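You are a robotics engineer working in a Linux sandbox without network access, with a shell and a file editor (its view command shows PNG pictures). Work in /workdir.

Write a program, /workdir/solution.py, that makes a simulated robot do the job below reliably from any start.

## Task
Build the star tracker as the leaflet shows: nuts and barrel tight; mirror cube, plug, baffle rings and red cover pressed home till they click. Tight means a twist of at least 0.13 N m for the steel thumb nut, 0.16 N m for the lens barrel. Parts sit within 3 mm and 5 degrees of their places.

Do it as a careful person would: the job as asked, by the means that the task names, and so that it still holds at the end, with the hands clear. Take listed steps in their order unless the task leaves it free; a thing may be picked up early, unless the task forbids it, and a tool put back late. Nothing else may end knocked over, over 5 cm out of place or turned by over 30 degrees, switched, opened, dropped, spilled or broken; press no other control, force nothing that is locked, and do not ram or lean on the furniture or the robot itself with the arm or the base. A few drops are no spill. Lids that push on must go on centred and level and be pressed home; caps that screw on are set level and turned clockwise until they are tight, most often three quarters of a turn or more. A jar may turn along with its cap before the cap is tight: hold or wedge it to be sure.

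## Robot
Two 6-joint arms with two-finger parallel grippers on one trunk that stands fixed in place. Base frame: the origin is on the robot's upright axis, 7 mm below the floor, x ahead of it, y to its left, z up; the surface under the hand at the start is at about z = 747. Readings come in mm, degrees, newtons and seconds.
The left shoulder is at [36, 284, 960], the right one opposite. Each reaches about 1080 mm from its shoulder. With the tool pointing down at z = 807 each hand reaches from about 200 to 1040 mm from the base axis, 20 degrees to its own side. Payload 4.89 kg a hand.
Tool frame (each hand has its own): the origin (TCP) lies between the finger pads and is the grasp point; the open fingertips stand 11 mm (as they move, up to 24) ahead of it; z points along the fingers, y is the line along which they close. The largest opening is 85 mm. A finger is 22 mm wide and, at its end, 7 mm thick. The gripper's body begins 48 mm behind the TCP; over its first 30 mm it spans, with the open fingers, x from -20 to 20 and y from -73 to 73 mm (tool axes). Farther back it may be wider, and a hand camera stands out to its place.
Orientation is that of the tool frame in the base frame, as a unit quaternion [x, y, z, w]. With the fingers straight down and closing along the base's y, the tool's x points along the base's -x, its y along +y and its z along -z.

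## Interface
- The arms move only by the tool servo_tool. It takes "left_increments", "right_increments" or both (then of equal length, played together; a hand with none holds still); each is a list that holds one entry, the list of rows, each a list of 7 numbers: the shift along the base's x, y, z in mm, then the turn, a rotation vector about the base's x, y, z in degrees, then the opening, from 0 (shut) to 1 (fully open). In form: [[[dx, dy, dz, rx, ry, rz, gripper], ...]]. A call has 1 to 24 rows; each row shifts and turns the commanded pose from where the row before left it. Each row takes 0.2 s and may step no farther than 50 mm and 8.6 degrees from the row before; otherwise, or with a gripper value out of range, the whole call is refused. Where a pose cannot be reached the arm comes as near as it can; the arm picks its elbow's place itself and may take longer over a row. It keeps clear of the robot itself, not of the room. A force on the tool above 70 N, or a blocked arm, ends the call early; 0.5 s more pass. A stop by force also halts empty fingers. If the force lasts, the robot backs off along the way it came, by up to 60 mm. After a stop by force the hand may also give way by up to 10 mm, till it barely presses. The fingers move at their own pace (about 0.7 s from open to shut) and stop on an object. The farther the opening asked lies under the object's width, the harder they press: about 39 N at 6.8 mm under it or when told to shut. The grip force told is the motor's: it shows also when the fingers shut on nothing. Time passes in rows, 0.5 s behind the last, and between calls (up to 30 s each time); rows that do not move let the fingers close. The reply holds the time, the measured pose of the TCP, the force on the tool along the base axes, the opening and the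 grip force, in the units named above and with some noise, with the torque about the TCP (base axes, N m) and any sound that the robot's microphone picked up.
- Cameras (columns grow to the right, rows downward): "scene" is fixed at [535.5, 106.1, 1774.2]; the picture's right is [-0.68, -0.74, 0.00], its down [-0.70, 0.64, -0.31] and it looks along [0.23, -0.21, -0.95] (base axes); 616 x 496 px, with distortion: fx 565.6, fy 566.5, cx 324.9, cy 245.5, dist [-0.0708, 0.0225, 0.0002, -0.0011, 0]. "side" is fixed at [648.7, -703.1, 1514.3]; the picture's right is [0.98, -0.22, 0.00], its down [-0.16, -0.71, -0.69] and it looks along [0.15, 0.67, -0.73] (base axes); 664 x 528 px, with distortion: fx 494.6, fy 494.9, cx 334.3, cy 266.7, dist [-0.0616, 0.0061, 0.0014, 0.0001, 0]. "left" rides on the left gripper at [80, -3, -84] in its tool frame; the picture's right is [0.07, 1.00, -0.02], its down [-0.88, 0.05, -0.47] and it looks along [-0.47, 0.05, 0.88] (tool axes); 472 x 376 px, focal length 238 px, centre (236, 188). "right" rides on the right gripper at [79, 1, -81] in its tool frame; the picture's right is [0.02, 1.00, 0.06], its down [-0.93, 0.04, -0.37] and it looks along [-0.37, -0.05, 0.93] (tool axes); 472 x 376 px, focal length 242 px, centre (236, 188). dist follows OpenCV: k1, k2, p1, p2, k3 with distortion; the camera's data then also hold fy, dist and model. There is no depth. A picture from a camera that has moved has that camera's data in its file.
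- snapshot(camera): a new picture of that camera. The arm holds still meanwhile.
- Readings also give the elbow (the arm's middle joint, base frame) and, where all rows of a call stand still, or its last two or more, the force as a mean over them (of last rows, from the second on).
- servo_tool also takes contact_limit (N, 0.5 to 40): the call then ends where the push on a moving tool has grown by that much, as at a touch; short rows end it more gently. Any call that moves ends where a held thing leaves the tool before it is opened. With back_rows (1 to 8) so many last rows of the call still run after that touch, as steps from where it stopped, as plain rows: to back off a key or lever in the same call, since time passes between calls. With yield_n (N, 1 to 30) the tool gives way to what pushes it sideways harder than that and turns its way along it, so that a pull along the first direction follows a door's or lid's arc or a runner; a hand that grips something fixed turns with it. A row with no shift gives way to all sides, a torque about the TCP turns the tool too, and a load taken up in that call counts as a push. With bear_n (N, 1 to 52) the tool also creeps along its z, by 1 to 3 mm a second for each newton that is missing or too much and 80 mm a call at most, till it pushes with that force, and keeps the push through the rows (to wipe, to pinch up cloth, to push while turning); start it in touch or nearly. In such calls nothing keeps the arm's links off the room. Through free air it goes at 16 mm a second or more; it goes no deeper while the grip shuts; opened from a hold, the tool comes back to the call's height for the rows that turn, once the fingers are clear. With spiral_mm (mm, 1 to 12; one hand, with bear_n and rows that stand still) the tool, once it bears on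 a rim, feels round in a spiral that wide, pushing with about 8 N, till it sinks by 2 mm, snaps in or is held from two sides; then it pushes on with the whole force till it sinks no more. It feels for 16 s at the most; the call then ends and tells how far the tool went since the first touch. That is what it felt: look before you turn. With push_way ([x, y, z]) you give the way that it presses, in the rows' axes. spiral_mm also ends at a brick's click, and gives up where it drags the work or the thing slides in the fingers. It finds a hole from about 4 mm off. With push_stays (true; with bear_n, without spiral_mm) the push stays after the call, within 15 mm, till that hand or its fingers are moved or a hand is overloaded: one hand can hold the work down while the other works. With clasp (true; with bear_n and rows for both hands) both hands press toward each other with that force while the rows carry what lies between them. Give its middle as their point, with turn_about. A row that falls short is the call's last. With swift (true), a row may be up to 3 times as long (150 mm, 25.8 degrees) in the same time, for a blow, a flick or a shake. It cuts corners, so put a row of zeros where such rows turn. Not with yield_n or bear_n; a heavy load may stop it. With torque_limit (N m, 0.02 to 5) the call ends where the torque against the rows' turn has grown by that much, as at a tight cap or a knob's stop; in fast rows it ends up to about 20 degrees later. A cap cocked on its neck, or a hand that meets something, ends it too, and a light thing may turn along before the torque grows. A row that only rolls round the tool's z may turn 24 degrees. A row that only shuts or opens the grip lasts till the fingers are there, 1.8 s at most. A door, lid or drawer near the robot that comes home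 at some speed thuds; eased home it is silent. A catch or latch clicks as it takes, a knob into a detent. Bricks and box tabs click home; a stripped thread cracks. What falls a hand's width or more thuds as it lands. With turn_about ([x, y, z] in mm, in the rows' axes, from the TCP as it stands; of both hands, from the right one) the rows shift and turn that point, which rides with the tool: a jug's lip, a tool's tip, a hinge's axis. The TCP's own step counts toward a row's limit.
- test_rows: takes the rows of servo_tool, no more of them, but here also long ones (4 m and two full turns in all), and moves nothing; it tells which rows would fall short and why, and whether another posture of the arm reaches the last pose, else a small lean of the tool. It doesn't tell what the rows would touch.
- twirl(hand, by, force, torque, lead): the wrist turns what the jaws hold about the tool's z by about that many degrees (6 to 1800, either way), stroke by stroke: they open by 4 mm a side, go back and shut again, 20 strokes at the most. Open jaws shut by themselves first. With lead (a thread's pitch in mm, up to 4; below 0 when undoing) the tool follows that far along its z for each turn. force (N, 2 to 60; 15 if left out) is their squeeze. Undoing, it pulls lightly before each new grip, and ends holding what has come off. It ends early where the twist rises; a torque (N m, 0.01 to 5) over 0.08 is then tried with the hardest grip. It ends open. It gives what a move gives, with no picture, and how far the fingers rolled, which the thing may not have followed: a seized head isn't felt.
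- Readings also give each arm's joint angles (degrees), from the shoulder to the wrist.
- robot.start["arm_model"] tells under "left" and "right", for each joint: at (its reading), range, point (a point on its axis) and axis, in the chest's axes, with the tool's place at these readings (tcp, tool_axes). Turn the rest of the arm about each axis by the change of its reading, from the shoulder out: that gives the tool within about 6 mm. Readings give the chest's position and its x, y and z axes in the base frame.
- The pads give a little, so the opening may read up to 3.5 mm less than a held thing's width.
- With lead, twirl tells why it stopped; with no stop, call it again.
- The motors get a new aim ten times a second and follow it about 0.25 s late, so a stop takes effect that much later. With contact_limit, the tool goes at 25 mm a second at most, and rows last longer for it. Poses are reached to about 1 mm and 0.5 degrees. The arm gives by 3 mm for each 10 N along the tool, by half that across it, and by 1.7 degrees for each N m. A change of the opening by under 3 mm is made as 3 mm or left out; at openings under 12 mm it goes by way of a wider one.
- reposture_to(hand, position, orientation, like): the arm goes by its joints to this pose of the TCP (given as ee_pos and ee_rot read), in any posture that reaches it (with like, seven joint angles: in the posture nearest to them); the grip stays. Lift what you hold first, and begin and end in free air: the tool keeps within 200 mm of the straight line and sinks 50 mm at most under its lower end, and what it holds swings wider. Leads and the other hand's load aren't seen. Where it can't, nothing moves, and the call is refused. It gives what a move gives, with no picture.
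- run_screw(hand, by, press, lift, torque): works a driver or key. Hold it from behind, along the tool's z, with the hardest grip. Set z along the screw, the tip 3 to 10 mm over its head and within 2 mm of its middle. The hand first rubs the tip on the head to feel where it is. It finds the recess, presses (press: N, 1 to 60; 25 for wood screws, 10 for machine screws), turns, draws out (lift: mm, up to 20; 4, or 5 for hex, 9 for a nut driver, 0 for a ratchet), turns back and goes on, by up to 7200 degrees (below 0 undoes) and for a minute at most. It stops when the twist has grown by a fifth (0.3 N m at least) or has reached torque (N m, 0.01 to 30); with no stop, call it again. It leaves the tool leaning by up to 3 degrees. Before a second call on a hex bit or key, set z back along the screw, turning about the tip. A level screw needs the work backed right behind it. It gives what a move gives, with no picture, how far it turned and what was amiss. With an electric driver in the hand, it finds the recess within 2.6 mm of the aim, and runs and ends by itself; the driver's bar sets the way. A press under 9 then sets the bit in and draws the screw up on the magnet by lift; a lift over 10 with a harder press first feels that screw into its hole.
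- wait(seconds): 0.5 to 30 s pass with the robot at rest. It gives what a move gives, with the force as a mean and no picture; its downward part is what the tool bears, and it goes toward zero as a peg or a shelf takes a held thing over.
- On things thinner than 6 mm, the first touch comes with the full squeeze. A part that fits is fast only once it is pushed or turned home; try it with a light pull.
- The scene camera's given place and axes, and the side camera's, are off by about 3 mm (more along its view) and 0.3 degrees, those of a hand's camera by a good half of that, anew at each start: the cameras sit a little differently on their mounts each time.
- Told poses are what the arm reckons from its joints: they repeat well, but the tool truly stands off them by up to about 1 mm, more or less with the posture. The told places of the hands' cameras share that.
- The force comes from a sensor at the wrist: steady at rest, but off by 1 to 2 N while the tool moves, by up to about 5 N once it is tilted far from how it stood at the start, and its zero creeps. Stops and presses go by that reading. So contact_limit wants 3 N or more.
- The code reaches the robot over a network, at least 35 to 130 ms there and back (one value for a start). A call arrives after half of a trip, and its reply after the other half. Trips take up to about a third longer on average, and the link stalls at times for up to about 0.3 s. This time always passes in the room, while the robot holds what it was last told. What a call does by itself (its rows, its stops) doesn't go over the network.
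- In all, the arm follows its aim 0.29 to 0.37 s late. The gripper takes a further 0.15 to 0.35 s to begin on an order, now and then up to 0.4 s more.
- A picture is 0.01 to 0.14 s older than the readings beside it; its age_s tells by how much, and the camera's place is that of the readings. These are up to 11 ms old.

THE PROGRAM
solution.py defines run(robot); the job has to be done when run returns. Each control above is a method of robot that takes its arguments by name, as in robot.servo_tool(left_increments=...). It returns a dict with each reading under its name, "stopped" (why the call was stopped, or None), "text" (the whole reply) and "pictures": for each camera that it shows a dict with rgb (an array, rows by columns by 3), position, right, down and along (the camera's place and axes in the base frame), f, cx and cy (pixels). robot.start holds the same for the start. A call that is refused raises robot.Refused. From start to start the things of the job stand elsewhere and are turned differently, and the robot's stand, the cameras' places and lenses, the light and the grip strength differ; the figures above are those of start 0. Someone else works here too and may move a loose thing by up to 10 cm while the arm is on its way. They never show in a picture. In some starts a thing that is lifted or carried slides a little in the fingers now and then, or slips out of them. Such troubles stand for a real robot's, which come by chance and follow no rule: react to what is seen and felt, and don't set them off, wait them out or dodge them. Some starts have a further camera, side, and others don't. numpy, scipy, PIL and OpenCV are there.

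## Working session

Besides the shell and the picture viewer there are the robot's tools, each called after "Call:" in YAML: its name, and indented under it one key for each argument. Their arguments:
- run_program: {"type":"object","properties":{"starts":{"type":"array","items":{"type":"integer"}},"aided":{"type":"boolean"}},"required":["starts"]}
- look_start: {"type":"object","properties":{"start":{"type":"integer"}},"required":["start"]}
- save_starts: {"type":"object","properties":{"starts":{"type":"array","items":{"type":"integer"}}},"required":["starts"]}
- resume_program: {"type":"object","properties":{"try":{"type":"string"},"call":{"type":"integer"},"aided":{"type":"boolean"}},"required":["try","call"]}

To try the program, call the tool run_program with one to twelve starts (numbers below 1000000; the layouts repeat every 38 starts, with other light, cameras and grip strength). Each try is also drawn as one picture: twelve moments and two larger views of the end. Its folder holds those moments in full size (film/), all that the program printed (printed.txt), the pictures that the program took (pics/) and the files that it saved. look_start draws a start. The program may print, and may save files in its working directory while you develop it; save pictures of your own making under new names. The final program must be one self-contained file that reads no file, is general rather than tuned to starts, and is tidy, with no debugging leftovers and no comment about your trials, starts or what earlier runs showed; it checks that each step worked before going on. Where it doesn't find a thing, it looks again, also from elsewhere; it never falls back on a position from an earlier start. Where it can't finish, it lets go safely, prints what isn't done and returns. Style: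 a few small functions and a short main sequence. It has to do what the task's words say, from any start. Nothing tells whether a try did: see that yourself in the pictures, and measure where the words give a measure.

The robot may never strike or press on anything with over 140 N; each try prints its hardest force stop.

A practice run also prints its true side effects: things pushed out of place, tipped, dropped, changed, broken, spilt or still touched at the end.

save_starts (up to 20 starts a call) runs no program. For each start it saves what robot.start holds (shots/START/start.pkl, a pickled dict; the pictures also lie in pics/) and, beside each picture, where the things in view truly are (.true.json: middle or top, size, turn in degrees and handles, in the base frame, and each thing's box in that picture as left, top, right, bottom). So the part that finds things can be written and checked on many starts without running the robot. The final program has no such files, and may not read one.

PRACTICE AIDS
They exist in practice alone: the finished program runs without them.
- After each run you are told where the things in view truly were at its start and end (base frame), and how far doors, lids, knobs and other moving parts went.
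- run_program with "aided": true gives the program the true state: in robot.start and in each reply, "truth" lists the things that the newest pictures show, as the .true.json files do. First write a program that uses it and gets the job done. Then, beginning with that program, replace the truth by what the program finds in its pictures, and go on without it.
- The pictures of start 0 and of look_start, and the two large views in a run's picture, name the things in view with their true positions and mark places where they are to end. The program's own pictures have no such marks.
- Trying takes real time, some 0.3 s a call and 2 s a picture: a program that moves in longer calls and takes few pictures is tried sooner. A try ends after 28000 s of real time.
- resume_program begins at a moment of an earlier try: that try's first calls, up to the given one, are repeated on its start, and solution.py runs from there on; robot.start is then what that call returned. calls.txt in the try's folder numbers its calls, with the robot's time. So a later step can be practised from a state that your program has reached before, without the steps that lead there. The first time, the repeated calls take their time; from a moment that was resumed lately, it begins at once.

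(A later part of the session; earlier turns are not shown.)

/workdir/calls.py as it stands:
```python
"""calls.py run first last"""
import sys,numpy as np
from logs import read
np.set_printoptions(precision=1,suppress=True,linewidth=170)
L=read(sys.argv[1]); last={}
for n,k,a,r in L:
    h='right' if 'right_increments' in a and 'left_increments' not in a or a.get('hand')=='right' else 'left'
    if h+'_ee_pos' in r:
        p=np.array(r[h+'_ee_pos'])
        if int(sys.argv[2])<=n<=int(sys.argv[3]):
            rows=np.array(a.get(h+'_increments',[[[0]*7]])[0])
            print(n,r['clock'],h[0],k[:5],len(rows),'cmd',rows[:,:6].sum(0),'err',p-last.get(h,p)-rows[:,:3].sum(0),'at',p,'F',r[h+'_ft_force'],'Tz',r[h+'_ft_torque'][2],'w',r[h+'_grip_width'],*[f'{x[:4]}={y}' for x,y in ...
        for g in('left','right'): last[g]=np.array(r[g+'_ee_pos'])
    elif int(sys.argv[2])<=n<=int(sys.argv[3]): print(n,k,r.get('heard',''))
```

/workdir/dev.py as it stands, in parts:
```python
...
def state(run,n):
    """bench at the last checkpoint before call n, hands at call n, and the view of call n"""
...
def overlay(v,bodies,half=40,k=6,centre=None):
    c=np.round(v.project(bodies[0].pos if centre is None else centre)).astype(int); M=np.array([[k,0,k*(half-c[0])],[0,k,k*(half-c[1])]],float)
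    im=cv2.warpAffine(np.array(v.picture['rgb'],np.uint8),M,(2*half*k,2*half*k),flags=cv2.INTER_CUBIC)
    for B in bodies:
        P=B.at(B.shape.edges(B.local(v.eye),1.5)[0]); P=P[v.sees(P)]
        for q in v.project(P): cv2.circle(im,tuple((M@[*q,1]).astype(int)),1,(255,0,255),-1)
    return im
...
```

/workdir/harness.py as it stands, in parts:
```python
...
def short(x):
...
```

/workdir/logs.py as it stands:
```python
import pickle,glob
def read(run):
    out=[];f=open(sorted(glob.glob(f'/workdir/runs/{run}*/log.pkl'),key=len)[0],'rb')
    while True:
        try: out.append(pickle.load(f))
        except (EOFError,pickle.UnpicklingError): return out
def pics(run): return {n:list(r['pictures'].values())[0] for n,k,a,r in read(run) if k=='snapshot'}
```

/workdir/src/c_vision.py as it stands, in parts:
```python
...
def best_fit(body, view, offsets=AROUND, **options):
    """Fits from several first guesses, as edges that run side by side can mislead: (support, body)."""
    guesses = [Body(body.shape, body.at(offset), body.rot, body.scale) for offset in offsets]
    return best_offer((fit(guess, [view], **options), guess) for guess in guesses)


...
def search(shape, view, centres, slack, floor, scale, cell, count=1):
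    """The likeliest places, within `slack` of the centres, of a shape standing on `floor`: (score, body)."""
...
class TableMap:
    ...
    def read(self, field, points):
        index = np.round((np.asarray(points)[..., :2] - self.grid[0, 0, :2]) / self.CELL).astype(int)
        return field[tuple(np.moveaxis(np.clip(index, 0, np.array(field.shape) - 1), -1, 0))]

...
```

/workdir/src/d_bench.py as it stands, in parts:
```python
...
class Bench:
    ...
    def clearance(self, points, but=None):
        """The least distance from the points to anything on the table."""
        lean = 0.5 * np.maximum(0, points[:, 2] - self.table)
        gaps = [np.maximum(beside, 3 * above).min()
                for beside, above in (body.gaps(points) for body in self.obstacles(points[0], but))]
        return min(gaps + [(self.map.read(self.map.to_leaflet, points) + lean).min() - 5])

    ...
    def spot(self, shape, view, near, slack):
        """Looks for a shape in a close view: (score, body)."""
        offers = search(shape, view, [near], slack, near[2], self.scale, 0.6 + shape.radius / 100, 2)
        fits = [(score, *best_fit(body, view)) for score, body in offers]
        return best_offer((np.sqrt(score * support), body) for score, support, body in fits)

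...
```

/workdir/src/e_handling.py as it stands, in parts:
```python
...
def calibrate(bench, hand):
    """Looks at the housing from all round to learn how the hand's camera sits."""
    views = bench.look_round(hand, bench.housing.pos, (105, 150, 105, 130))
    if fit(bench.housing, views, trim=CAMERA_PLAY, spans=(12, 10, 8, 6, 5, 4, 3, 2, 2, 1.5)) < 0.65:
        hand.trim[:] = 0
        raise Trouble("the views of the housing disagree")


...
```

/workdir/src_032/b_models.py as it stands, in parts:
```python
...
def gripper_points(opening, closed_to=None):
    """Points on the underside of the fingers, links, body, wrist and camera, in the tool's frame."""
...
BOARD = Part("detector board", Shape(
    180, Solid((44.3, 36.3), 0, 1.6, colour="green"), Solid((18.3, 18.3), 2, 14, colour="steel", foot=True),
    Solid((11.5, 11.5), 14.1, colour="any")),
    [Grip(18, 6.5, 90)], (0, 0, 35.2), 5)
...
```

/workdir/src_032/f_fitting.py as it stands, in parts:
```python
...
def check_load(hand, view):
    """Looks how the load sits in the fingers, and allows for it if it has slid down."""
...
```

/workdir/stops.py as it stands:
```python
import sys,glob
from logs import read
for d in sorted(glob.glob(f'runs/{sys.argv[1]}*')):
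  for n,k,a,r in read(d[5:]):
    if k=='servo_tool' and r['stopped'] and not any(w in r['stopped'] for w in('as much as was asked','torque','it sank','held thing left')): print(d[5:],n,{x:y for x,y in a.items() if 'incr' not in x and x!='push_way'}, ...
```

```bash
cd /workdir && grep -n -B14 -A14 "row 16 (right" runs/033_start173/out.txt | cut -c1-230; python3 stops.py 033
```

```text
231-[557 1264s] line_up  l[766.4  48.8 852.1]w34.1 [-0. -0. -1.]  -> [766.7  48.7 843.7] 
232-[559 1267s] press l[766.1  48.5 844.3]w34.1 8  ->  [1.6 0.2 6.5] [-0.02, 0.17, 0.01]
233-[559 1267s] dip l[766.1  48.5 844.3]w34.1 843.68  -> [-1.  -0.1  0. ] 
234-[565 1276s] press_home  l[765.8  47.8 869. ]w24.7 red lens cell  -> 0.61 
235-[565 1276s] ===== lens barrel 20:38:22 cpu 184
236-[565 1276s] plan_grasp  lens barrel  -> left c1.5 [ 791.1 -122.1  797.2] [  0.   0. -15.] o12 True 
237-[567 1278s] spot  lens barrel  [ 791.1 -122.1  735.3] 15  -> 0.75 [ 790.4 -122.2  735.3]/-0.0 
238-[567 1278s] plan_grasp  lens barrel  -> left c1.2 [ 790.4 -122.2  797.2] [  0.   0. -15.] o12 True 
239-[571 1285s] seize  lens barrel [ 790.4 -122.2  735.3]/-15.2 left c1.2 [ 790.4 -122.2  797.2] [  0.   0. -15.] o12 True  -> l[ 790.4 -122.4  797.6]w42.7 
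240-Trying again: the left arm was stopped in row 8 (left hand): the held thing left the tool; the commanded pose is now the measured one
241-[584 1309s] examine  lens barrel [773.9  -5.  904.6]  -> 0.80 [786.8 -70.2 756. ]/35.4/L89 
242-[587 1329s] survey    ->  {'detector board': '', 'lens mount': '', 'far thumb nut': '', 'near thumb nut': '', 'plug': '', 'mirror cube': '', 'purple lens cell': '', 'green lens cell': '', 'blue lens cell': '', 'red lens cell':
243-[587 1329s] plan_grasp  lens barrel  -> right c25.4 [ 817.8 -114.3  773.8] [ 24.8  16.  126. ] o12 False 
244-[592 1344s] seize  lens barrel [786.8 -70.2 756. ]/35.4/L89 right c25.4 [ 817.8 -114.3  773.8] [ 24.8  16.  126. ] o12 False  -> r[ 816.8 -115.4  774.5]w42.7 
245:Trying again: the right arm was stopped in row 16 (right hand): the force on the tool changed by as much as was asked; the commanded pose now lies on the row's line, as far along as the tool got
246-While letting go: the right arm was stopped in row 5 (right hand): the force on the tool changed by as much as was asked; the commanded pose now lies on the row's line, as far along as the tool got
247-[604 1368s] examine  lens barrel [786.8 -70.2 756. ]  -> 0.80 [821.9 -63.1 735.3]/-0.0 
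248-[607 1386s] survey    ->  {'detector board': '', 'lens mount': '', 'far thumb nut': '', 'near thumb nut': '', 'plug': '', 'mirror cube': '', 'purple lens cell': '', 'green lens cell': '', 'blue lens cell': '', 'red lens cell':
249-[607 1386s] plan_grasp  lens barrel  -> right c2.1 [821.9 -63.1 797.2] [ 0.  0. 15.] o12 True 
250-[610 1394s] spot  lens barrel  [821.9 -63.1 735.3] 15  -> 0.72 [821.4 -63.5 735.3]/0.0 
251-[610 1394s] plan_grasp  lens barrel  -> right c0.0 [821.4 -63.5 797.2] [ 0.  0. 15.] o12 True 
252-[614 1401s] seize  lens barrel [821.4 -63.5 735.3]/15.3 right c0.0 [821.4 -63.5 797.2] [ 0.  0. 15.] o12 True  -> r[822.3 -64.1 796.6]w42.7 
253-[617 1406s] best check_load [765.5  49.2 853.4]/25.0 d [-0.1  0.2  0.3] [ 0.1  0.4 -0. ] sup 0.79
254-[617 1406s] best check_load [765.5  49.2 853.4]/25.0 d [-0.1  0.1  0.2] [0.1 0.1 0. ] sup 0.76
255-[620 1410s] line_up  r[766.1  49.2 893.6]w42.7 [-0. -0. -1.]  -> [765.7  49.5 842.4] 
256-[622 1416s] press r[766.   49.4 845.5]w42.5 8  ->  [-1.8  0.3  7.9] [-0.25, 0.04, 0.02]
257-[622 1416s] dip r[766.   49.4 845.5]w42.5 846.17  -> [ 0.2 -1.   0. ] 
258-[641 1468s] roll r[764.9  48.7 842.4]w42.7 -315 20 {'torque_limit': 0.1} -> stopped in row 9 (right hand): the torque grew by the amount asked; the commanded pose is now the measured one (-0.13, -6.9)
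259-[645 1475s] roll r[764.9  49.  842.5]w42.7 -50 3 {'torque_limit': 0.21} -> stopped in row 4 (right hand): the torque grew by the amount asked; the commanded pose is now the measured one (-0.23, -49.3)
033_start173 75 {'bear_n': 10, 'spiral_mm': 3} row 6 (left hand): the force on the tool passed its limit at 94 N (the readings are from after the stop); the commanded
```

```bash
cd /workdir && cat src/b_models.py; cat > /tmp/t.py <<'E'
exec(open('dev.py').read())
b,h,v=state('033_start178',79)
s,B=b.spot(BOARD.shape,v,b.bodies[BOARD.name].pos,15); print(s,short(B))
print(search(BOARD.shape,v,[B.pos],15,B.pos[2],b.scale,0.6+BOARD.shape.radius/100,1)[0][0],best_fit(B,v)[0])
im=overlay(v,[],half=60,k=6,centre=B.pos); im2=overlay(v,[B],half=60,k=6,centre=B.pos)
full=cv2.resize(np.array(v.picture['rgb'],np.uint8),(904,720))
cv2.imwrite('/tmp/m1.png',np.hstack([full,im,im2])[...,::-1])
for f in BOARD.shape.faces: print(f.colour,f.half,f.high)
E
python3 /tmp/t.py; python3 calls.py 033_start173 68 80
```

```text
# ---------------------------------------------------------------- shapes of the parts

class Solid:
    """An upright cylinder (size: diameter) or box (size: two sides); with no height, an outline."""

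    def __init__(self, size, low, high=None, at=(0, 0), colour=None, foot=False):
        self.round = np.isscalar(size)
        self.half = np.broadcast_to(size, 2) / 2
        self.low, self.high = low, low if high is None else high
        self.at, self.colour, self.foot, self.plan = np.array([*at, 0.0]), colour, foot, self
        self.radius = np.hypot(*at) + self.half[0] if self.round else np.linalg.norm(np.abs(at) + self.half)
        sides = np.array([heading(a) for a in np.arange(0, 360, 15 if self.round else 90)])
        extent = self.half[0] * 0.99 if self.round else np.abs(sides[:, :2]) @ self.half
        self.faces = np.vstack([sides, UP, -UP])
        self.limits = np.r_[sides @ self.at + extent, self.high, -self.low] - 0.1

    def moved(self, x, y, z):
        size = 2 * self.half[0] if self.round else 2 * self.half
        return Solid(size, self.low + z, self.high + z, self.at[:2] + [x, y],
                     self.colour if self.colour == "gold" else None, self.foot)

    def rim(self, gap):
        """Points round the outline at height zero, and the outline's direction at each."""
        if self.round:
            a = np.linspace(0, 2 * np.pi, max(10, int(2 * np.pi * self.half[0] / gap)), endpoint=False)
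            out = np.c_[np.cos(a), np.sin(a), 0 * a]
            return self.at + out * self.half[0], np.cross(UP, out)
        points, ways = [], []
        corners = self.corners()
        for a, b in zip(corners, np.roll(corners, -1, axis=0)):
            length = np.linalg.norm(b - a)
            points += list(np.linspace(a, b, max(4, int(length / gap)))[1:-1])
            ways += [(b - a) / length] * (len(points) - len(ways))
        return np.array(points), np.array(ways)

    def skin(self):
        """Points round the foot and the top."""
        return np.vstack([self.rim(8)[0] + height * UP for height in (self.low, self.high)])

    def gap_to(self, points):
        """The level distance from the outline, below zero inside it."""
        off = np.abs(points - self.at)[..., :2]
        return np.linalg.norm(off, axis=-1) - self.half[0] if self.round else (off - self.half).max(axis=-1)

    def corners(self):
        return self.at + np.array([[1, 1, 0], [-1, 1, 0], [-1, -1, 0], [1, -1, 0]]) * [*self.half, 0]

    def edges(self, eye, gap):
        points, ways = self.rim(gap)
        found = [(points + self.high * UP, ways)] + self.foot * [(points + self.low * UP, ways)]
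        posts = self.corners()
        if self.round:
            to_eye = (eye - self.at)[:2]
            spread = np.arccos(min(1.0, self.half[0] / np.hypot(*to_eye)))
            posts = [self.at + self.half[0] * heading(np.degrees(np.arctan2(*to_eye[::-1]) + side * spread))
                     for side in (-1, 1) if spread > 0.5]
        levels = np.arange(self.high - gap, self.low + gap / 2, -gap)
        found += [(post + np.outer(levels, UP), np.tile(UP, (len(levels), 1))) for post in posts]
        return np.vstack([p for p, _ in found]), np.vstack([w for _, w in found])

    def hides(self, points, eye):
        if self.high == self.low:
            return np.zeros(len(points), bool)
        rate = (eye - points) @ self.faces.T + 1e-9
        reach = (self.limits - points @ self.faces.T) / rate
        return np.where(rate < 0, reach, 0).max(axis=1) < np.where(rate > 0, reach, 1).min(axis=1)


class Bulk(Solid):
    """A solid that takes up room but shows no edges."""

    def edges(self, eye, gap):
        return np.zeros((0, 3)), np.zeros((0, 3))


class Rim(Solid):
    """A thin wall round an open inside."""

    def gap_to(self, points):
        return np.abs(super().gap_to(points) + 2) - 2


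class Lying(Solid):
    """A solid whose axis lies along x, `lift` above the ground."""

    def __init__(self, size, low, high, lift, colour=None):
        super().__init__(size, low, high, (lift, 0), foot=True)
        self.plan = Solid((high - low, 2 * self.half[1]), lift, at=((low + high) / 2, 0), colour=colour)

    def moved(self, x, y, z):
        """The room that it takes up there, turned to lie along y."""
        lift, radius = self.at[0] + z, self.half[0]
        return Bulk(2 * self.plan.half[::-1], lift - radius, lift + radius, (x, y + self.plan.at[0]))

    def skin(self):
        return super().skin()[:, ::-1]

    def edges(self, eye, gap):
        return tuple(a[:, ::-1] for a in super().edges(eye[::-1], gap))

    def hides(self, points, eye):
        return super().hides(points[:, ::-1], eye[::-1])


class Shape:
    """A part at its nominal size; it looks the same after a turn of `period` (0: any turn)."""

    def __init__(self, period, *solids):
        self.period, self.solids = period, solids
        self.faces = [solid.plan for solid in solids if solid.plan.colour]
        self.radius = max(solid.plan.radius for solid in solids)
        self.tops = np.array([solid.skin()[:, 2].max() for solid in solids])
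        self.skin = np.vstack([solid.skin() for solid in solids])

    def edges(self, eye, gap):
        found = [solid.edges(eye, gap) for solid in self.solids]
        points, ways = np.vstack([p for p, _ in found]), np.vstack([w for _, w in found])
        seen = ~self.hides(points, eye)
        return points[seen], ways[seen]

    def hides(self, points, eye):
        return np.any([solid.hides(points, eye) for solid in self.solids], axis=0)


class Body:
    """A shape at a place."""

    def __init__(self, shape, pos, rot, scale=1.0):
        self.shape, self.pos, self.rot, self.scale = shape, np.array(pos, float), rot, scale

    yaw = property(lambda self: float(np.degrees(np.arctan2(*self.rot.apply([1, 0, 0])[1::-1]))))
    lean = property(lambda self: slant(self.rot.apply(UP)))
    upright = property(lambda self: self.lean < 0.01)
    skin = property(lambda self: self.at(self.shape.skin))
    middle = property(lambda self: self.at((self.shape.skin.min(axis=0) + self.shape.skin.max(axis=0)) / 2))

    def at(self, local):
        return self.pos + self.scale * self.rot.apply(local)

    def local(self, points):
        return self.rot.inv().apply(points - self.pos) / self.scale

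    def hides(self, points, eye):
        return self.shape.hides(self.local(points), self.local(eye))

    def edges(self, view, gap):
        """Points along the edges that a view shows, and the edge's direction at each."""
        points, ways = self.shape.edges(self.local(view.eye), gap)
        seen = view.sees(self.at(points))
        return self.at(points)[seen], self.rot.apply(ways)[seen]

    def gaps(self, points):
        """For each solid and point: how far the point lies beside it, and how far above it."""
        local = self.local(points)
        beside = np.array([solid.plan.gap_to(local) for solid in self.shape.solids])
        return self.scale * beside, self.scale * (local[:, 2] - self.shape.tops[:, None])

    def carried(self, pos, rot):
        """This body, given in a frame, as seen from where that frame has the pose."""
        return Body(self.shape, pos + rot.apply(self.pos), rot * self.rot, self.scale)

    def relative_to(self, pos, rot):
        return self.carried(-rot.inv().apply(pos), rot.inv())

    def flipped(self):
        """This body, turned end over end about the middle of its first solid."""
        pivot = self.at(self.shape.solids[0].skin().mean(axis=0))
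        return Body(self.shape, 2 * pivot - self.pos, self.rot * DOWN, self.scale)

    def block(self):
        """An upright body that takes up at least the same room."""
        if self.lean < 5:
            return self
        size = 2 * level_distance(self.skin, self.middle).max()
        return Body(Shape(0, Bulk(size, 0, (self.skin - self.middle)[:, 2].max())), self.middle, turn(0))


def gripper_shape(opening):
    """The fingers and their links in the tool's frame, a little oversize."""
    tip, solids = tip_lead(opening), [Solid((76, 80), -120, -58), Solid((42, 150), -120, -46)]
    for side in (-1, 1):
        solids += [Solid((25, 11), tip - 40, tip + 2, (0, side * (opening / 2 + 4))),
                   Solid((25, 16), tip - 40, tip - 12, (0, side * (opening / 2 + 8))),
                   Solid((42, 34), -60, tip - 36, (0, side * (opening / 2 + 13)))]
    return Shape(180, *solids)


def gripper_points(opening, closed_to=None):
    """Points on the underside of the fingers, links, body, wrist and camera, in the tool's frame."""
    half, tip = opening / 2, tip_lead(closed_to or opening)
    rings = [(11, (closed_to or opening) / 2 + 1, tip), (11, half + 2, tip), (11, half + 7, tip),
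             (11, half + 10, tip - 7), (11, half + 12, tip - 14), (20, half + 28, tip - 36),
             (20, 64 + half / 5, -36), (38, 20, -58), (45, 30, -150), (55, 40, -250)]
    points = [(x * i, y * j, z) for x, y, z in rings for i in (-1, -0.5, 0, 0.5, 1) for j in (-1, 1)]
    return np.array(points + [(x, y, -66) for x in (60, 85, 110) for y in (-25, 0, 25)], float)


def spigot(diameter, height, bore):
    return Solid(diameter, 0, height, foot=True), Solid(bore, 0)


def cell_shape(colour):
    return Shape(0, Solid(36.1, 6.1, 16.1, colour=colour, foot=True), Solid(30.3, 16.1), *spigot(27, 6, 22))


def ring_shape(diameter):
    return Shape(0, Solid(diameter + 0.3, 7.8, 22.1, colour="steel", foot=True),
                 Solid(diameter - 6, 22.1, colour="any"), *spigot(diameter - 10.5, 7.7, diameter - 15))


def tray_shape(sides):
    return Shape(180, Rim(sides, TRAY_RIM))


# ---------------------------------------------------------------- the parts, in the leaflet's order

# The fingers close across `width`, their tips `tip` above the part's underside; the grip repeats every `period`.
Grip = namedtuple("Grip", "width tip period yaw x", defaults=(0, 0, 0))
# `seat` and `yaw` are in the housing's frame. A part enters its seat `entry` away from it,
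# and stands `proud` of it until it is clicked in or screwed down to `twist`.
Part = namedtuple("Part", "name shape grips seat entry proud clicks twist yaw", defaults=(None, 0, 0, False, 0, 0))

TRAY_FLOOR, TRAY_RIM = 4.3, 12.5
HOUSING = Part("housing", Shape(
    360, Solid((169.2, 99.3), 0, 7.9, colour="any"), Solid((95.5, 55.8), 8, 40.2, colour="gold"),
    Solid((32, 23.4), 8, 30, (-63.8, 0), "gold"), Solid((8, 8), 30, 37.7, (-68, 0)),
    Bulk(5, 40, 66, (-38, 0)), Bulk(5, 40, 66, (38, 0))),
    [Grip(56, 21, 180)])
BOARD = Part("detector board", Shape(
    180, Solid((44.3, 36.3), 0, 1.6, colour="green"), Solid((18.3, 18.3), 2, 14, colour="steel", foot=True),
    Solid((11.5, 11.5), 14.1, colour="any")),
    [Grip(18, 6.5, 90)], (0, 0, 35.2), 5)
MOUNT = Part("lens mount", Shape(
    180, Solid((96.2, 52.3), 0, 11.9, colour="gold"), Solid(35.8, 12, 20, colour="any"), Solid(29.2, 20),
    Solid(5.2, 11.9, at=(38, 0)), Solid(5.2, 11.9, at=(-38, 0))),
    [Grip(52, 2.5, 180), Grip(35.5, 13.5)], (0, 0, 40.2), 26)
NUT_SHAPE = Shape(0, Solid(17.2, 8.6, 19, colour="steel", foot=True), Solid(5, 19, colour="any"), *spigot(10, 8.6, 5))
NUTS = [Part(name + " thumb nut", NUT_SHAPE, [Grip(18, 11)], (x, 0, 52.2), 14, 6, twist=0.13)
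        for name, x in (("far", -38), ("near", 38))]
PLUG = Part("plug", Shape(
    360, Lying(16.4, -13, 8, 8, "gold"), Lying((16, 16), 3.5, 8, 8), Lying(14, 8, 16.5, 8, "any"),
    Lying(4.2, 16.5, 23, 8, "any")),
    [Grip(16, 2.5, 360, 0, -2), Grip(16, 2.5, 360, 180, -2), Grip(16, 2.5, 180, 0, 11), Grip(37, 2.5, 180, 90, 5)],
    (24.4, -44.5, 16), 8, clicks=True, yaw=90)
CUBE = Part("mirror cube", Shape(90, Solid((18.4, 18.4), 0.5, 18.1, colour="mirror", foot=True)),
            [Grip(18, 9.5, 90)], (-68, 0, 30), 8, 1.5, clicks=True)
CELLS = [Part(colour + " lens cell", cell_shape(colour), [Grip(36, 7.5)], (0, 0, 54.6 + 11 * i), 6)
         for i, colour in enumerate(("purple", "green", "blue", "red"))]
BARREL = Part("lens barrel", Shape(
    0, Solid(44.7, 0, 62.1, colour="black", foot=True), Solid(37.5, 62, colour="any"), Solid(40.5, 0)),
    [Grip(45, 42)], (0, 0, 52.6), 51, 4, twist=0.16)
KNURL = Solid(45.5, 36, 46)  # the band that tells the barrel's top from its foot
RINGS = [Part(size + " baffle ring", ring_shape(45 + 4 * i), [Grip(45 + 4 * i, 9.5)],
              (0, 0, 108.6 + 16 * i), 6, 1.5, clicks=True)
         for i, size in enumerate(("smallest", "small", "large", "largest"))]
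COVER = Part("red cover", Shape(0, Solid(57, 6.3, 15, colour="red", foot=True), *spigot(50.5, 6.3, 46.5)),
             [Grip(57, 7.5)], (0, 0, 172.8), 6, 1.5, clicks=True)

BAFFLE = [*RINGS, COVER]
STEPS = [BOARD, MOUNT, *NUTS, PLUG, CUBE, *CELLS, BARREL, *BAFFLE]
# Parts that may be taken for each other from afar; those easiest to recognise come first.
FAMILIES = [[MOUNT], [COVER], RINGS, [BOARD, *CELLS], [BARREL], [PLUG, *NUTS, CUBE]]
0.435531643091493 [905.3 345.6 741.4]/88.0
0.36806195974349976 0.5217391304347826
green [22.1 18.1] 1.6
steel [9.2 9.2] 14
any [5.8 5.8] 14.1
68 218.1 l servo 17 cmd [-117.4 -366.    37.4    0.     0.   -93. ] err [ 0.1 -1.  -1.3] at [765.4  50.4 822.3] F [0.2, -0.9, 0.5] Tz 0.0 w 17.3  
69 snapshot 
70 219.3 l servo 1 cmd [-0.4  0.9 -6.7 -0.  -0.3 -0.2] err [0.8 0.6 0.8] at [765.8  51.9 816.4] F [0.3, -0.7, 0.3] Tz 0.01 w 17.3  
71 220.2 l servo 1 cmd [-0.8 -0.6 -5.8  0.   0.3  0.1] err [-0.6 -0.2 -0.2] at [764.4  51.1 810.4] F [0.1, -0.7, 0.8] Tz 0.03 w 17.3  
72 221.1 l servo 1 cmd [ 0.6  0.2 -3.8  0.   0.3  0.3] err [ 0.3 -0.4 -0.5] at [765.3  50.9 806.1] F [0.3, -0.6, 0.1] Tz 0.0 w 17.3  
73 222.5 l servo 4 cmd [  0.    0.  -11.3   0.    0.    0. ] err [0.  0.1 9.3] at [765.3  51.  804.1] F [0.6, -0.9, 0.7] Tz 0.0 w 17.3 cont=4.0 stopped in row 4 (left hand): the force on the tool changed  
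74 224.4 l servo 6 cmd [0. 0. 0. 0. 0. 0.] err [-0.1  0.   0. ] at [765.2  51.  804.1] F [2.1, -1.1, 7.0] Tz 0.0 w 17.3 bear=8  
75 232.1 l servo 6 cmd [0. 0. 0. 0. 0. 0.] err [ 2.5  1.2 -2.5] at [767.7  52.2 801.6] F [-0.9, 0.8, 6.4] Tz 0.0 w 0.0 bear=10 spir=3 stopped in row 6 (left hand): the force on the tool passed i 
76 234.1 l servo 6 cmd [0. 0. 0. 0. 0. 0.] err [ 0.1 -0.2  0. ] at [767.8  52.  801.6] F [-1.8, 1.5, 9.4] Tz -0.01 w 0.0 bear=8  
77 235.4 l servo 3 cmd [ 0.3 -0.1 11.6 -0.   0.   0. ] err [-0.5 -0.4 -3.8] at [767.6  51.5 809.4] F [0.4, -0.8, -0.3] Tz 0.0 w 0.0  
78 236.3 l servo 1 cmd [0. 0. 0. 0. 0. 0.] err [ 0.   0.  -0.1] at [767.6  51.5 809.3] F [0.6, -0.5, -0.2] Tz -0.01 w 0.0  
79 237.6 l servo 1 cmd [0. 0. 0. 0. 0. 0.] err [0. 0. 0.] at [767.6  51.5 809.3] F [0.4, -0.9, -0.5] Tz -0.01 w 7.9  
80 239.1 l servo 4 cmd [ 0.  0. 30. -0.  0. -0.] err [-0.1  0.3  0.7] at [767.5  51.8 840. ] F [0.2, -0.6, -0.3] Tz -0.02 w 7.9  
```

View /tmp/m1.png

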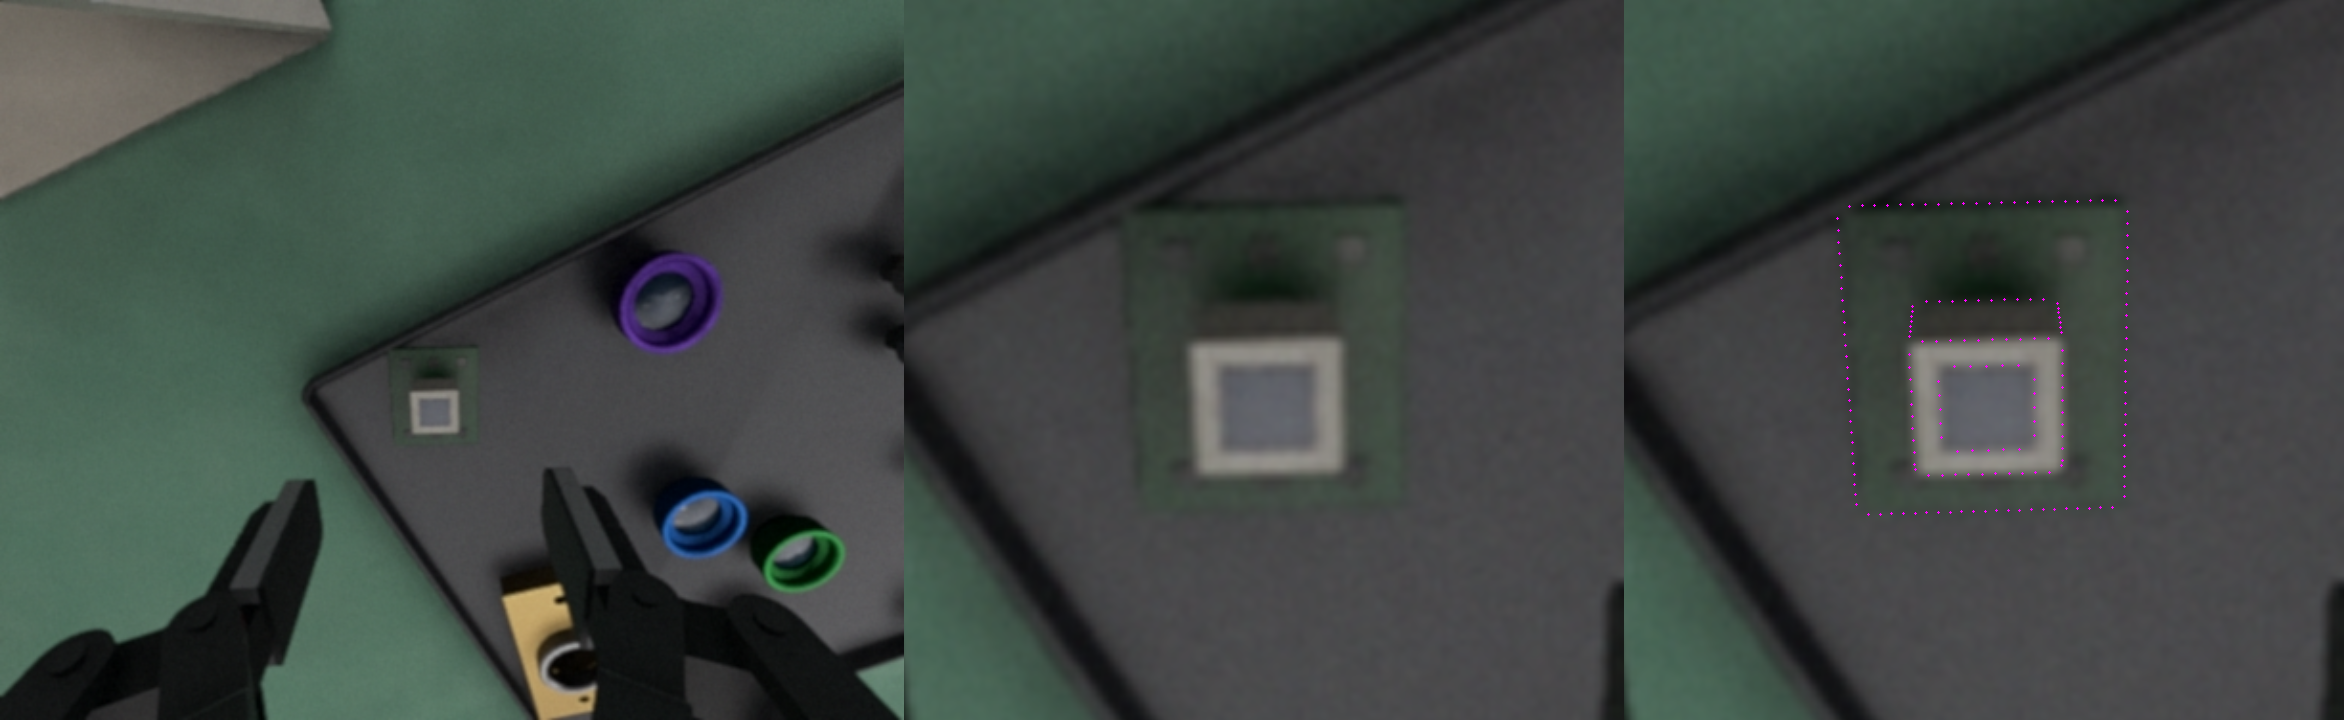

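```bash
cd /workdir && cat > scores.py <<'E'
import glob,re,collections,numpy as np
ok=collections.defaultdict(list); bad=collections.defaultdict(list); cl=collections.defaultdict(list); ch=[]; cal=[]
for f in sorted(glob.glob('runs/0[23]*_start*/out.txt')):
    run=f.split('/')[1]
    if run<'022' or run=='033_start178': continue
    T=open(f).read().split('\n'); cur=None; last=None
    for i,l in enumerate(T):
        m=re.search(r'===== (.*) \d\d:',l)
        if m: cur=m.group(1)
        m=re.search(r'\[(\d+) \d+s\] spot  (.*?)  \[.*\] 15  -> ([\d.]+)',l)
        if m and (m.group(2)==cur or 'nut' in m.group(2)): last=(float(m.group(3)),run[:3]+'_'+run[9:],m.group(1))
        if last and 'not where it seemed' in l: bad[cur].append(last); last=None
        if last and 'was taken for' in l: last=None
        if last and ' seize ' in l: ok[cur].append(last); last=None
        m=re.search(r'\[(\d+) \d+s\] best check_load.*sup ([\d.]+)',l)
        if m and 'check_load' not in T[i-1]: cl[cur].append((float(m.group(2)),run[:3]+'_'+run[9:],m.group(1)))
        m=re.search(r'fit calibrate.*sup ([\d.]+)',l)
        if m: cal.append((float(m.group(1)),run))
for k in ok: print(k,len(ok[k]),'median',np.median([s for s,*_ in ok[k]]),'lowest',[f'{s} {r}' for s,r,n in sorted(ok[k])[:4]],'\n    rejected',[f'{s} {r}:{n}' for s,r,n in sorted(bad[k])[::-1][:5]],'\n    load',np.median([s for s,*_ in cl[k]]),[f'{s} {r}:{n}' for s,r,n in sorted(cl[k])[:5]])
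print(sorted(cal)[:8])
E
python3 scores.py; sed -n '/===== detector/,/===== lens mount/p' runs/033_start173/out.txt | cut -c1-200
```

```text
detector board 97 median 0.88 lowest ['0.46 032_167', '0.58 024_129', '0.61 022_52', '0.66 032_164'] 
    rejected ['0.3 030_157:59', '0.3 022_52:60', '0.22 022_41:57', '0.21 022_42:58', '0.15 030_162:55'] 
    load 0.89 ['0.67 029_154:46', '0.7 030_158:66', '0.7 033_169:83', '0.71 029_152:50', '0.72 024_137:51']
lens mount 111 median 0.85 lowest ['0.74 022_51', '0.75 023_121', '0.77 023_120', '0.77 024_134'] 
    rejected [] 
    load 0.8 ['0.66 026_138:82', '0.68 032_164:131', '0.69 024_136:67', '0.7 023_116:69', '0.7 026_140:81']
far thumb nut 81 median 0.8 lowest ['0.6 026_140', '0.61 032_164', '0.62 032_164', '0.63 033_173'] 
    rejected ['0.17 022_49:99'] 
    load 0.785 ['0.62 032_164:211', '0.63 024_125:137', '0.64 022_50:105', '0.64 023_121:92', '0.67 032_171:130']
near thumb nut 83 median 0.79 lowest ['0.5 033_175', '0.65 026_139', '0.66 029_152', '0.66 032_164'] 
    rejected ['0.36 030_162:225', '0.35 030_160:237', '0.34 030_156:160', '0.32 030_159:190', '0.3 022_49:177'] 
    load 0.7 ['0.48 033_172:193', '0.5 032_164:281', '0.52 023_118:146', '0.53 030_159:222', '0.54 030_160:257']
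plug 88 median 0.67 lowest ['0.53 032_170', '0.55 030_160', '0.55 032_164', '0.57 024_135'] 
    rejected ['0.12 029_154:224', '0.12 024_132:271', '0.12 023_119:198'] 
    load 0.685 ['0.51 022_49:298', '0.51 029_152:210', '0.53 033_175:357', '0.55 032_164:348', '0.56 022_40:374']
mirror cube 76 median 0.94 lowest ['0.81 022_41', '0.81 026_138', '0.83 026_139', '0.83 030_159'] 
    rejected ['0.43 030_163:312', '0.43 022_50:323', '0.36 030_158:298', '0.31 026_141:292', '0.0 032_164:366'] 
    load 0.9 ['0.71 030_160:365', '0.76 022_49:346', '0.79 023_121:242', '0.79 024_135:424', '0.81 024_133:260']
purple lens cell 75 median 0.81 lowest ['0.72 032_167', '0.75 023_119', '0.75 030_159', '0.75 030_161'] 
    rejected [] 
    load 0.82 ['0.57 029_152:256', '0.6 026_138:283', '0.67 030_159:356', '0.68 024_129:294', '0.68 030_160:387']
green lens cell 78 median 0.8 lowest ['0.6 022_49', '0.6 032_164', '0.69 032_169', '0.69 033_169'] 
    rejected ['0.2 033_173:448', '0.14 030_162:404'] 
    load 0.78 ['0.5 030_158:386', '0.58 023_120:295', '0.58 029_137:297', '0.6 030_160:407', '0.62 024_129:314']
blue lens cell 84 median 0.83 lowest ['0.76 030_159', '0.77 023_114', '0.78 023_119', '0.78 026_139'] 
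    rejected ['0.44 030_160:422', '0.41 022_41:454', '0.37 030_159:392', '0.32 030_163:397'] 
    load 0.82 ['0.59 026_149:298', '0.61 029_137:319', '0.64 030_160:454', '0.66 026_138:323', '0.67 026_146:294']
red lens cell 78 median 0.81 lowest ['0.73 030_159', '0.74 023_121', '0.74 030_159', '0.75 024_136'] 
    rejected ['0.0 022_42:395'] 
    load 0.8 ['0.38 023_122:405', '0.56 026_140:374', '0.62 030_156:437', '0.64 029_152:316', '0.67 024_136:312']
lens barrel 80 median 0.76 lowest ['0.65 026_140', '0.67 029_150', '0.67 030_161', '0.68 033_176'] 
    rejected ['0.21 029_150:338', '0.17 031_159:489', '0.17 029_137:354', '0.09 030_159:489', '0.03 032_166:379'] 
    load 0.76 ['0.57 033_176:417', '0.58 029_151:370', '0.59 023_116:340', '0.67 023_121:345', '0.67 024_133:363']
smallest baffle ring 79 median 0.91 lowest ['0.79 032_167', '0.82 024_134', '0.82 024_135', '0.84 022_42'] 
    rejected ['0.1 030_157:607'] 
    load 0.79 ['0.52 033_169:510', '0.61 026_143:399', '0.62 029_151:421', '0.64 023_117:380', '0.69 023_128:407']
small baffle ring 80 median 0.91 lowest ['0.82 032_166', '0.82 032_167', '0.83 026_143', '0.84 024_134'] 
    rejected ['0.11 022_40:660'] 
    load 0.78 ['0.46 029_137:441', '0.47 024_137:422', '0.62 023_128:427', '0.65 024_135:607', '0.7 029_152:417']
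large baffle ring 77 median 0.9 lowest ['0.81 024_134', '0.83 032_167', '0.84 026_143', '0.84 033_175'] 
    rejected [] 
    load 0.785 ['0.5 022_46:600', '0.69 023_117:427', '0.69 029_152:440', '0.72 026_138:460', '0.72 029_154:465']
largest baffle ring 80 median 0.9 lowest ['0.46 033_172', '0.61 033_172', '0.81 024_134', '0.82 022_40'] 
    rejected [] 
    load 0.79 ['0.36 026_138:482', '0.5 033_175:647', '0.71 033_173:757', '0.72 022_51:621', '0.72 032_164:712']
red cover 81 median 0.86 lowest ['0.69 023_121', '0.69 033_176', '0.7 029_150', '0.7 032_168'] 
    rejected [] 
    load 0.78 ['0.49 023_128:494', '0.57 026_138:505', '0.69 024_131:464', '0.69 026_149:545', '0.71 032_168:627']
[(0.78, '032_start164'), (0.8, '033_start176'), (0.81, '024_start132'), (0.81, '026_start140'), (0.82, '024_start133'), (0.82, '030_start159'), (0.82, '032_start168'), (0.83, '024_start125')]
[60 190s] ===== detector board 20:21:09 cpu 71
[60 190s] plan_grasp  detector board  -> left c2.3 [883.2 415.8 765.5] [ 0.   0.  31.6] o12 True 
[62 206s] spot  detector board  [883.2 415.8 735.3] 15  -> 0.88 [883.  417.8 735.3]/123.2 
[62 206s] plan_grasp  detector board  -> left c0.2 [883.  417.8 765.5] [ 0.   0.  33.2] o12 True 
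[66 213s] seize  detector board [883.  417.8 735.3]/123.2 left c0.2 [883.  417.8 765.5] [ 0.   0.  33.2] o12 True  -> l[882.9 417.4 765.6]w17.3 
[69 218s] best check_load [765.6  50.2 787.9]/30.2 d [ 0.2  0.1 -4. ] [-0.2 -0.2 -0.1] sup 0.91
[69 218s] best check_load [765.6  50.2 787.5]/30.2 d [ 0.2  0.1 -4.4] [ 0.3  0.1 -0.1] sup 0.87
[72 221s] line_up  l[765.3  50.9 806.1]w17.3 [-0. -0. -1.]  -> [765.   51.3 798.8] 
[74 224s] press l[765.2  51.  804.1]w17.3 8  ->  [ 2.1 -1.1  7. ] [0.19, 0.16, 0.0]
[74 224s] dip l[765.2  51.  804.1]w17.3 798.84  -> [-0.8  0.6  0. ] 
[75 232s] press l[767.7  52.2 801.6]w0.0 10 [-0. -0. -1.] {'spiral_mm': 3} ->  [-0.9  0.8  6.4] [0.16, -0.01, 0.0]
[76 234s] press l[767.8  52.  801.6]w0.0 8  ->  [-1.8  1.5  9.4] [0.21, 0.07, -0.01]
Trying again: the detector board did not go in
[89 258s] examine  detector board [767.6  51.5 809.3]  -> 0.80 [766.3  50.5 767.7]/30.4/L2 
[92 279s] survey    ->  {'detector board': '[766.3  50.5 767.7]/30.4/L2', 'lens mount': '[812.9 507.7 735.3]/116.0', 'far thumb nut': '[744.1 340.2 735.3]/0.0', 'near thumb nut': '[780.6 286.2 735.3]/
[92 279s] plan_grasp  detector board  -> right c14.4 [765.6  50.1 797.9] [ 0.8 -1.3 30.4] o12 False 
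[98 301s] seize  detector board [766.3  50.5 767.7]/30.4/L2 right c14.4 [765.6  50.1 797.9] [ 0.8 -1.3 30.4] o12 False  -> r[766.   50.3 797.5]w17.3 
[103 313s] set_down  r[732.6 137.1 794. ]w28.8 [732.  136.8 731. ] 30  ->  
[103 313s] plan_grasp  detector board  -> right c0.0 [732.  136.8 761.2] [ 0.  0. 30.] o12 True 
[105 316s] spot  detector board  [732.  136.8 731. ] 15  -> 0.83 [733.7 136.9 731. ]/29.8 
[105 316s] plan_grasp  detector board  -> right c0.0 [733.7 136.9 761.2] [ 0.   0.  29.8] o12 True 
[109 322s] seize  detector board [733.7 136.9 731. ]/29.8 right c0.0 [733.7 136.9 761.2] [ 0.   0.  29.8] o12 True  -> r[733.4 137.  761.5]w17.3 
[112 325s] best check_load [765.2  50.6 793.6]/30.2 d [ 0.1 -0.2 -0.2] [-0.1  0.1  0.1] sup 0.89
[112 325s] best check_load [765.2  50.6 793.5]/30.2 d [ 0.1 -0.2 -0.2] [-0.   0.1  0.1] sup 0.87
[115 329s] line_up  r[766.4  51.6 803.1]w17.3 [-0. -0. -1.]  -> [766.7  51.  795. ] 
[117 332s] press r[766.6  51.3 794.8]w17.3 8  ->  [ 0.1 -0.2  7.8] [-0.03, 0.16, 0.01]
[117 332s] dip r[766.6  51.3 794.8]w17.3 795.00  -> [-1.   0.3  0. ] 
[123 340s] press_home  r[766.3  51.6 816. ]w16.1 detector board  -> -0.31 
[123 340s] ===== lens mount 20:23:22 cpu 95
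```

```bash
cd /workdir && python3 calls.py 033_start173 590 599 | cut -c1-220; echo; grep -h -c "" /dev/null; python3 - <<'E'
import glob,re,collections
C=collections.Counter(); N=collections.Counter()
for f in sorted(glob.glob('runs/0[23]*_start*/out.txt')):
    run=f.split('/')[1]
    if run<'020': continue
    T=open(f).read().split('\n'); cur=None
    for i,l in enumerate(T):
        m=re.search(r'===== (.*) \d\d:',l)
        if m: cur=m.group(1)
        if ' line_up ' in l: N[cur]+=1
        if 'spiral_mm' in l: C[cur]+=1
        if 'did not go in' in l: print(run,l)
        if 'askew' in l: print(run,l,'\n   ',T[i-2][:140],'\n   ',T[i-1][:140])
for k in N: print(k,N[k],C[k])
E
```

```text
590 1339.2 r servo 1 cmd [ 0.3 -0.1 -8.4 -0.   0.3  0.3] err [ 0.6 -0.3 -0.2] at [ 818.4 -114.6  807.3] F [-0.7, 0.9, -1.9] Tz 0.03 w 55.2  
591 1341.9 r servo 9 cmd [ -0.6   0.3 -33.5   0.   -0.    0. ] err [-1.1 -1.1  0.5] at [ 816.7 -115.4  774.3] F [-0.7, 1.5, -1.7] Tz 0.06 w 55.2 cont=5  
592 1344.0 r servo 1 cmd [0. 0. 0. 0. 0. 0.] err [0.1 0.  0.2] at [ 816.8 -115.4  774.5] F [-0.7, 1.3, -2.1] Tz 0.04 w 42.7  
593 1345.3 r servo 3 cmd [ 0.  0. 20. -0.  0. -0.] err [0.  0.2 0. ] at [ 816.8 -115.2  794.5] F [-1.0, 1.5, -3.0] Tz 0.0 w 42.7  
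594 1349.3 r servo 17 cmd [  3.6  62.6   9.2 -78.6 -43.4  -7.8] err [ 1.6 -4.9  8.3] at [822.  -57.5 812. ] F [1.8, -2.4, 3.4] Tz -0.08 w 42.7 cont=15 stopped in row 16 (right hand): the force on the tool change 
595 1350.2 r servo 1 cmd [0. 0. 0. 0. 0. 0.] err [-0.1 -0.4  0. ] at [821.9 -57.9 812. ] F [1.7, -1.7, 2.5] Tz -0.12 w 42.7  
596 1351.8 r servo 6 cmd [-1.5  5.3 -8.3 -7.9 -4.6 -0.6] err [ 2.7 -4.9  9.5] at [823.1 -57.5 813.2] F [2.0, -2.9, 3.6] Tz -0.09 w 42.7 cont=15 stopped in row 5 (right hand): the force on the tool changed 
597 1356.0 r servo 14 cmd [-36.3 -12.7  16.4  43.5  29.7  18. ] err [0.6 0.2 0.1] at [787.4 -70.  829.7] F [-0.5, 1.0, -0.1] Tz 0.0 w 85.2  
598 snapshot 
599 1360.0 r servo 15 cmd [ -0.6  -0.2  -1.1   0.4   0.1 -79.8] err [-0.5 -0.6 -0.1] at [786.3 -70.8 828.5] F [-0.6, 0.1, -0.3] Tz 0.0 w 85.2  

0
021_start48 Trying again: the plug sits askew in the fingers 
    [351 845s] best check_load [694.9 -50.6 776.8]/-109.7/L1 d [ 0.1 -0.1 -0.7] [-0.7  0.3  0. ] sup 0.47 
    [351 845s] best check_load [694.9 -50.6 776.3]/-109.7/L2 d [ 0.2 -0.1 -1.2] [-1.7  0.6 -0. ] sup 0.41
023_start117 Trying again: the large baffle ring did not go in
023_start128 Trying again: the red cover sits askew in the fingers 
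    [494 975s] best check_load [715.9 -85.1 930.2]/-20.7/L2 d [0.2 0.4 2.1] [-0.9 -2.5  0. ] sup 0.49 
    [494 975s] best check_load [715.9 -85.1 929.3]/-20.8/L5 d [0.2 0.4 1.1] [-2.2 -5.6 -0. ] sup 0.65
026_start147 Trying again: the mirror cube did not go in
030_start158 Trying again: the plug sits askew in the fingers 
    [257 556s] best check_load [724.7  47.1 779.5]/-82.0/L5 d [-0.1 -0.   3.9] [5.5 0.7 0. ] sup 0.62 
    [257 556s] best check_load [724.9  47.1 772.2]/-82.0/L1 d [ 0.2  0.  -3.4] [-0.7 -0.1 -0. ] sup 0.21
033_start172 Trying again: the near thumb nut sits askew in the fingers 
    [193 448s] best check_load [760.6 -22.2 835. ]/14.4/L1 d [ 0.  -0.1  0.4] [-0.2  1.1 -0. ] sup 0.48 
    [193 448s] best check_load [760.5 -22.  830.4]/14.4/L1 d [-0.   0.  -4.2] [ 0.1 -0.4 -0. ] sup 0.25
033_start173 Trying again: the detector board did not go in
detector board 85 52
lens mount 85 7
far thumb nut 84 0
near thumb nut 82 0
plug 92 0
mirror cube 82 33
purple lens cell 81 17
green lens cell 81 5
blue lens cell 80 0
red lens cell 79 0
lens barrel 79 1
smallest baffle ring 78 6
small baffle ring 78 6
large baffle ring 79 6
largest baffle ring 78 1
red cover 77 0
```

```bash
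cd /workdir && cat > /tmp/t.py <<'E'
exec(open('dev.py').read())
L={n:r for n,k,a,r in read('033_start173')}
for n in (593,594,595,596,597): print(n,L[n]['right_ft_force'],L[n]['right_ft_torque'],L[n]['right_joint angles'])
b,h,v=state('033_start173',596); h=b.hands[1]
print(h.pos,h.rot.as_matrix().T.round(2).tolist(), h.wrist,h.hand)
H=b.housing; top=H.skin; top=top[top[:,2]>b.table+60]
loc=h.rot.inv().apply(top-h.pos); r=np.hypot(loc[:,0],loc[:,1]); i=np.argsort(r)[:5]; print(loc[i],top[i])
print(b.clearance(h.pos+h.rot.apply(gripper_points(56)),'lens barrel'))
E
python3 /tmp/t.py; ls runs/033_start173/film
```

```text
593 [-1.0, 1.5, -3.0] [-0.05, -0.01, 0.0] [5.0, 61.1, 0.0, 48.8, 94.9, 64.5, -124.5]
594 [1.8, -2.4, 3.4] [0.54, 0.29, -0.08] [29.1, 68.0, 0.0, 43.6, 105.6, 140.8, -83.5]
595 [1.7, -1.7, 2.5] [0.42, 0.24, -0.12] [29.1, 68.0, 0.0, 43.6, 105.6, 140.8, -83.5]
596 [2.0, -2.9, 3.6] [0.56, 0.31, -0.09] [29.2, 68.1, 0.0, 43.7, 106.1, 141.7, -83.4]
597 [-0.5, 1.0, -0.1] [-0.17, -0.05, 0.0] [16.2, 51.8, 0.0, 60.9, 112.8, 90.2, -119.7]
[823.1 -57.5 813.2] [[0.27, -0.56, 0.79], [-0.9, -0.43, 0.01], [0.33, -0.71, -0.62]] 99.98979000000001 242.0401
[[-50.9   3.1 -91.5]
 [-50.9  10.8 -91.4]
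 [-52.4   4.9 -93.4]
 [-52.4   4.9 -93.4]
 [-52.8  -3.8 -94.1]] [[776.4  34.8 829.7]
 [769.5  31.5 829.7]
 [773.8  36.3 829.7]
 [773.8  36.3 829.7]
 [781.3  40.7 829.7]]
35.51832673262394
00_0s.png
01_71s.png
02_127s.png
03_206s.png
04_328s.png
05_486s.png
06_672s.png
07_921s.png
08_1096s.png
09_1327s.png
10_1459s.png
11_1728s.png
```

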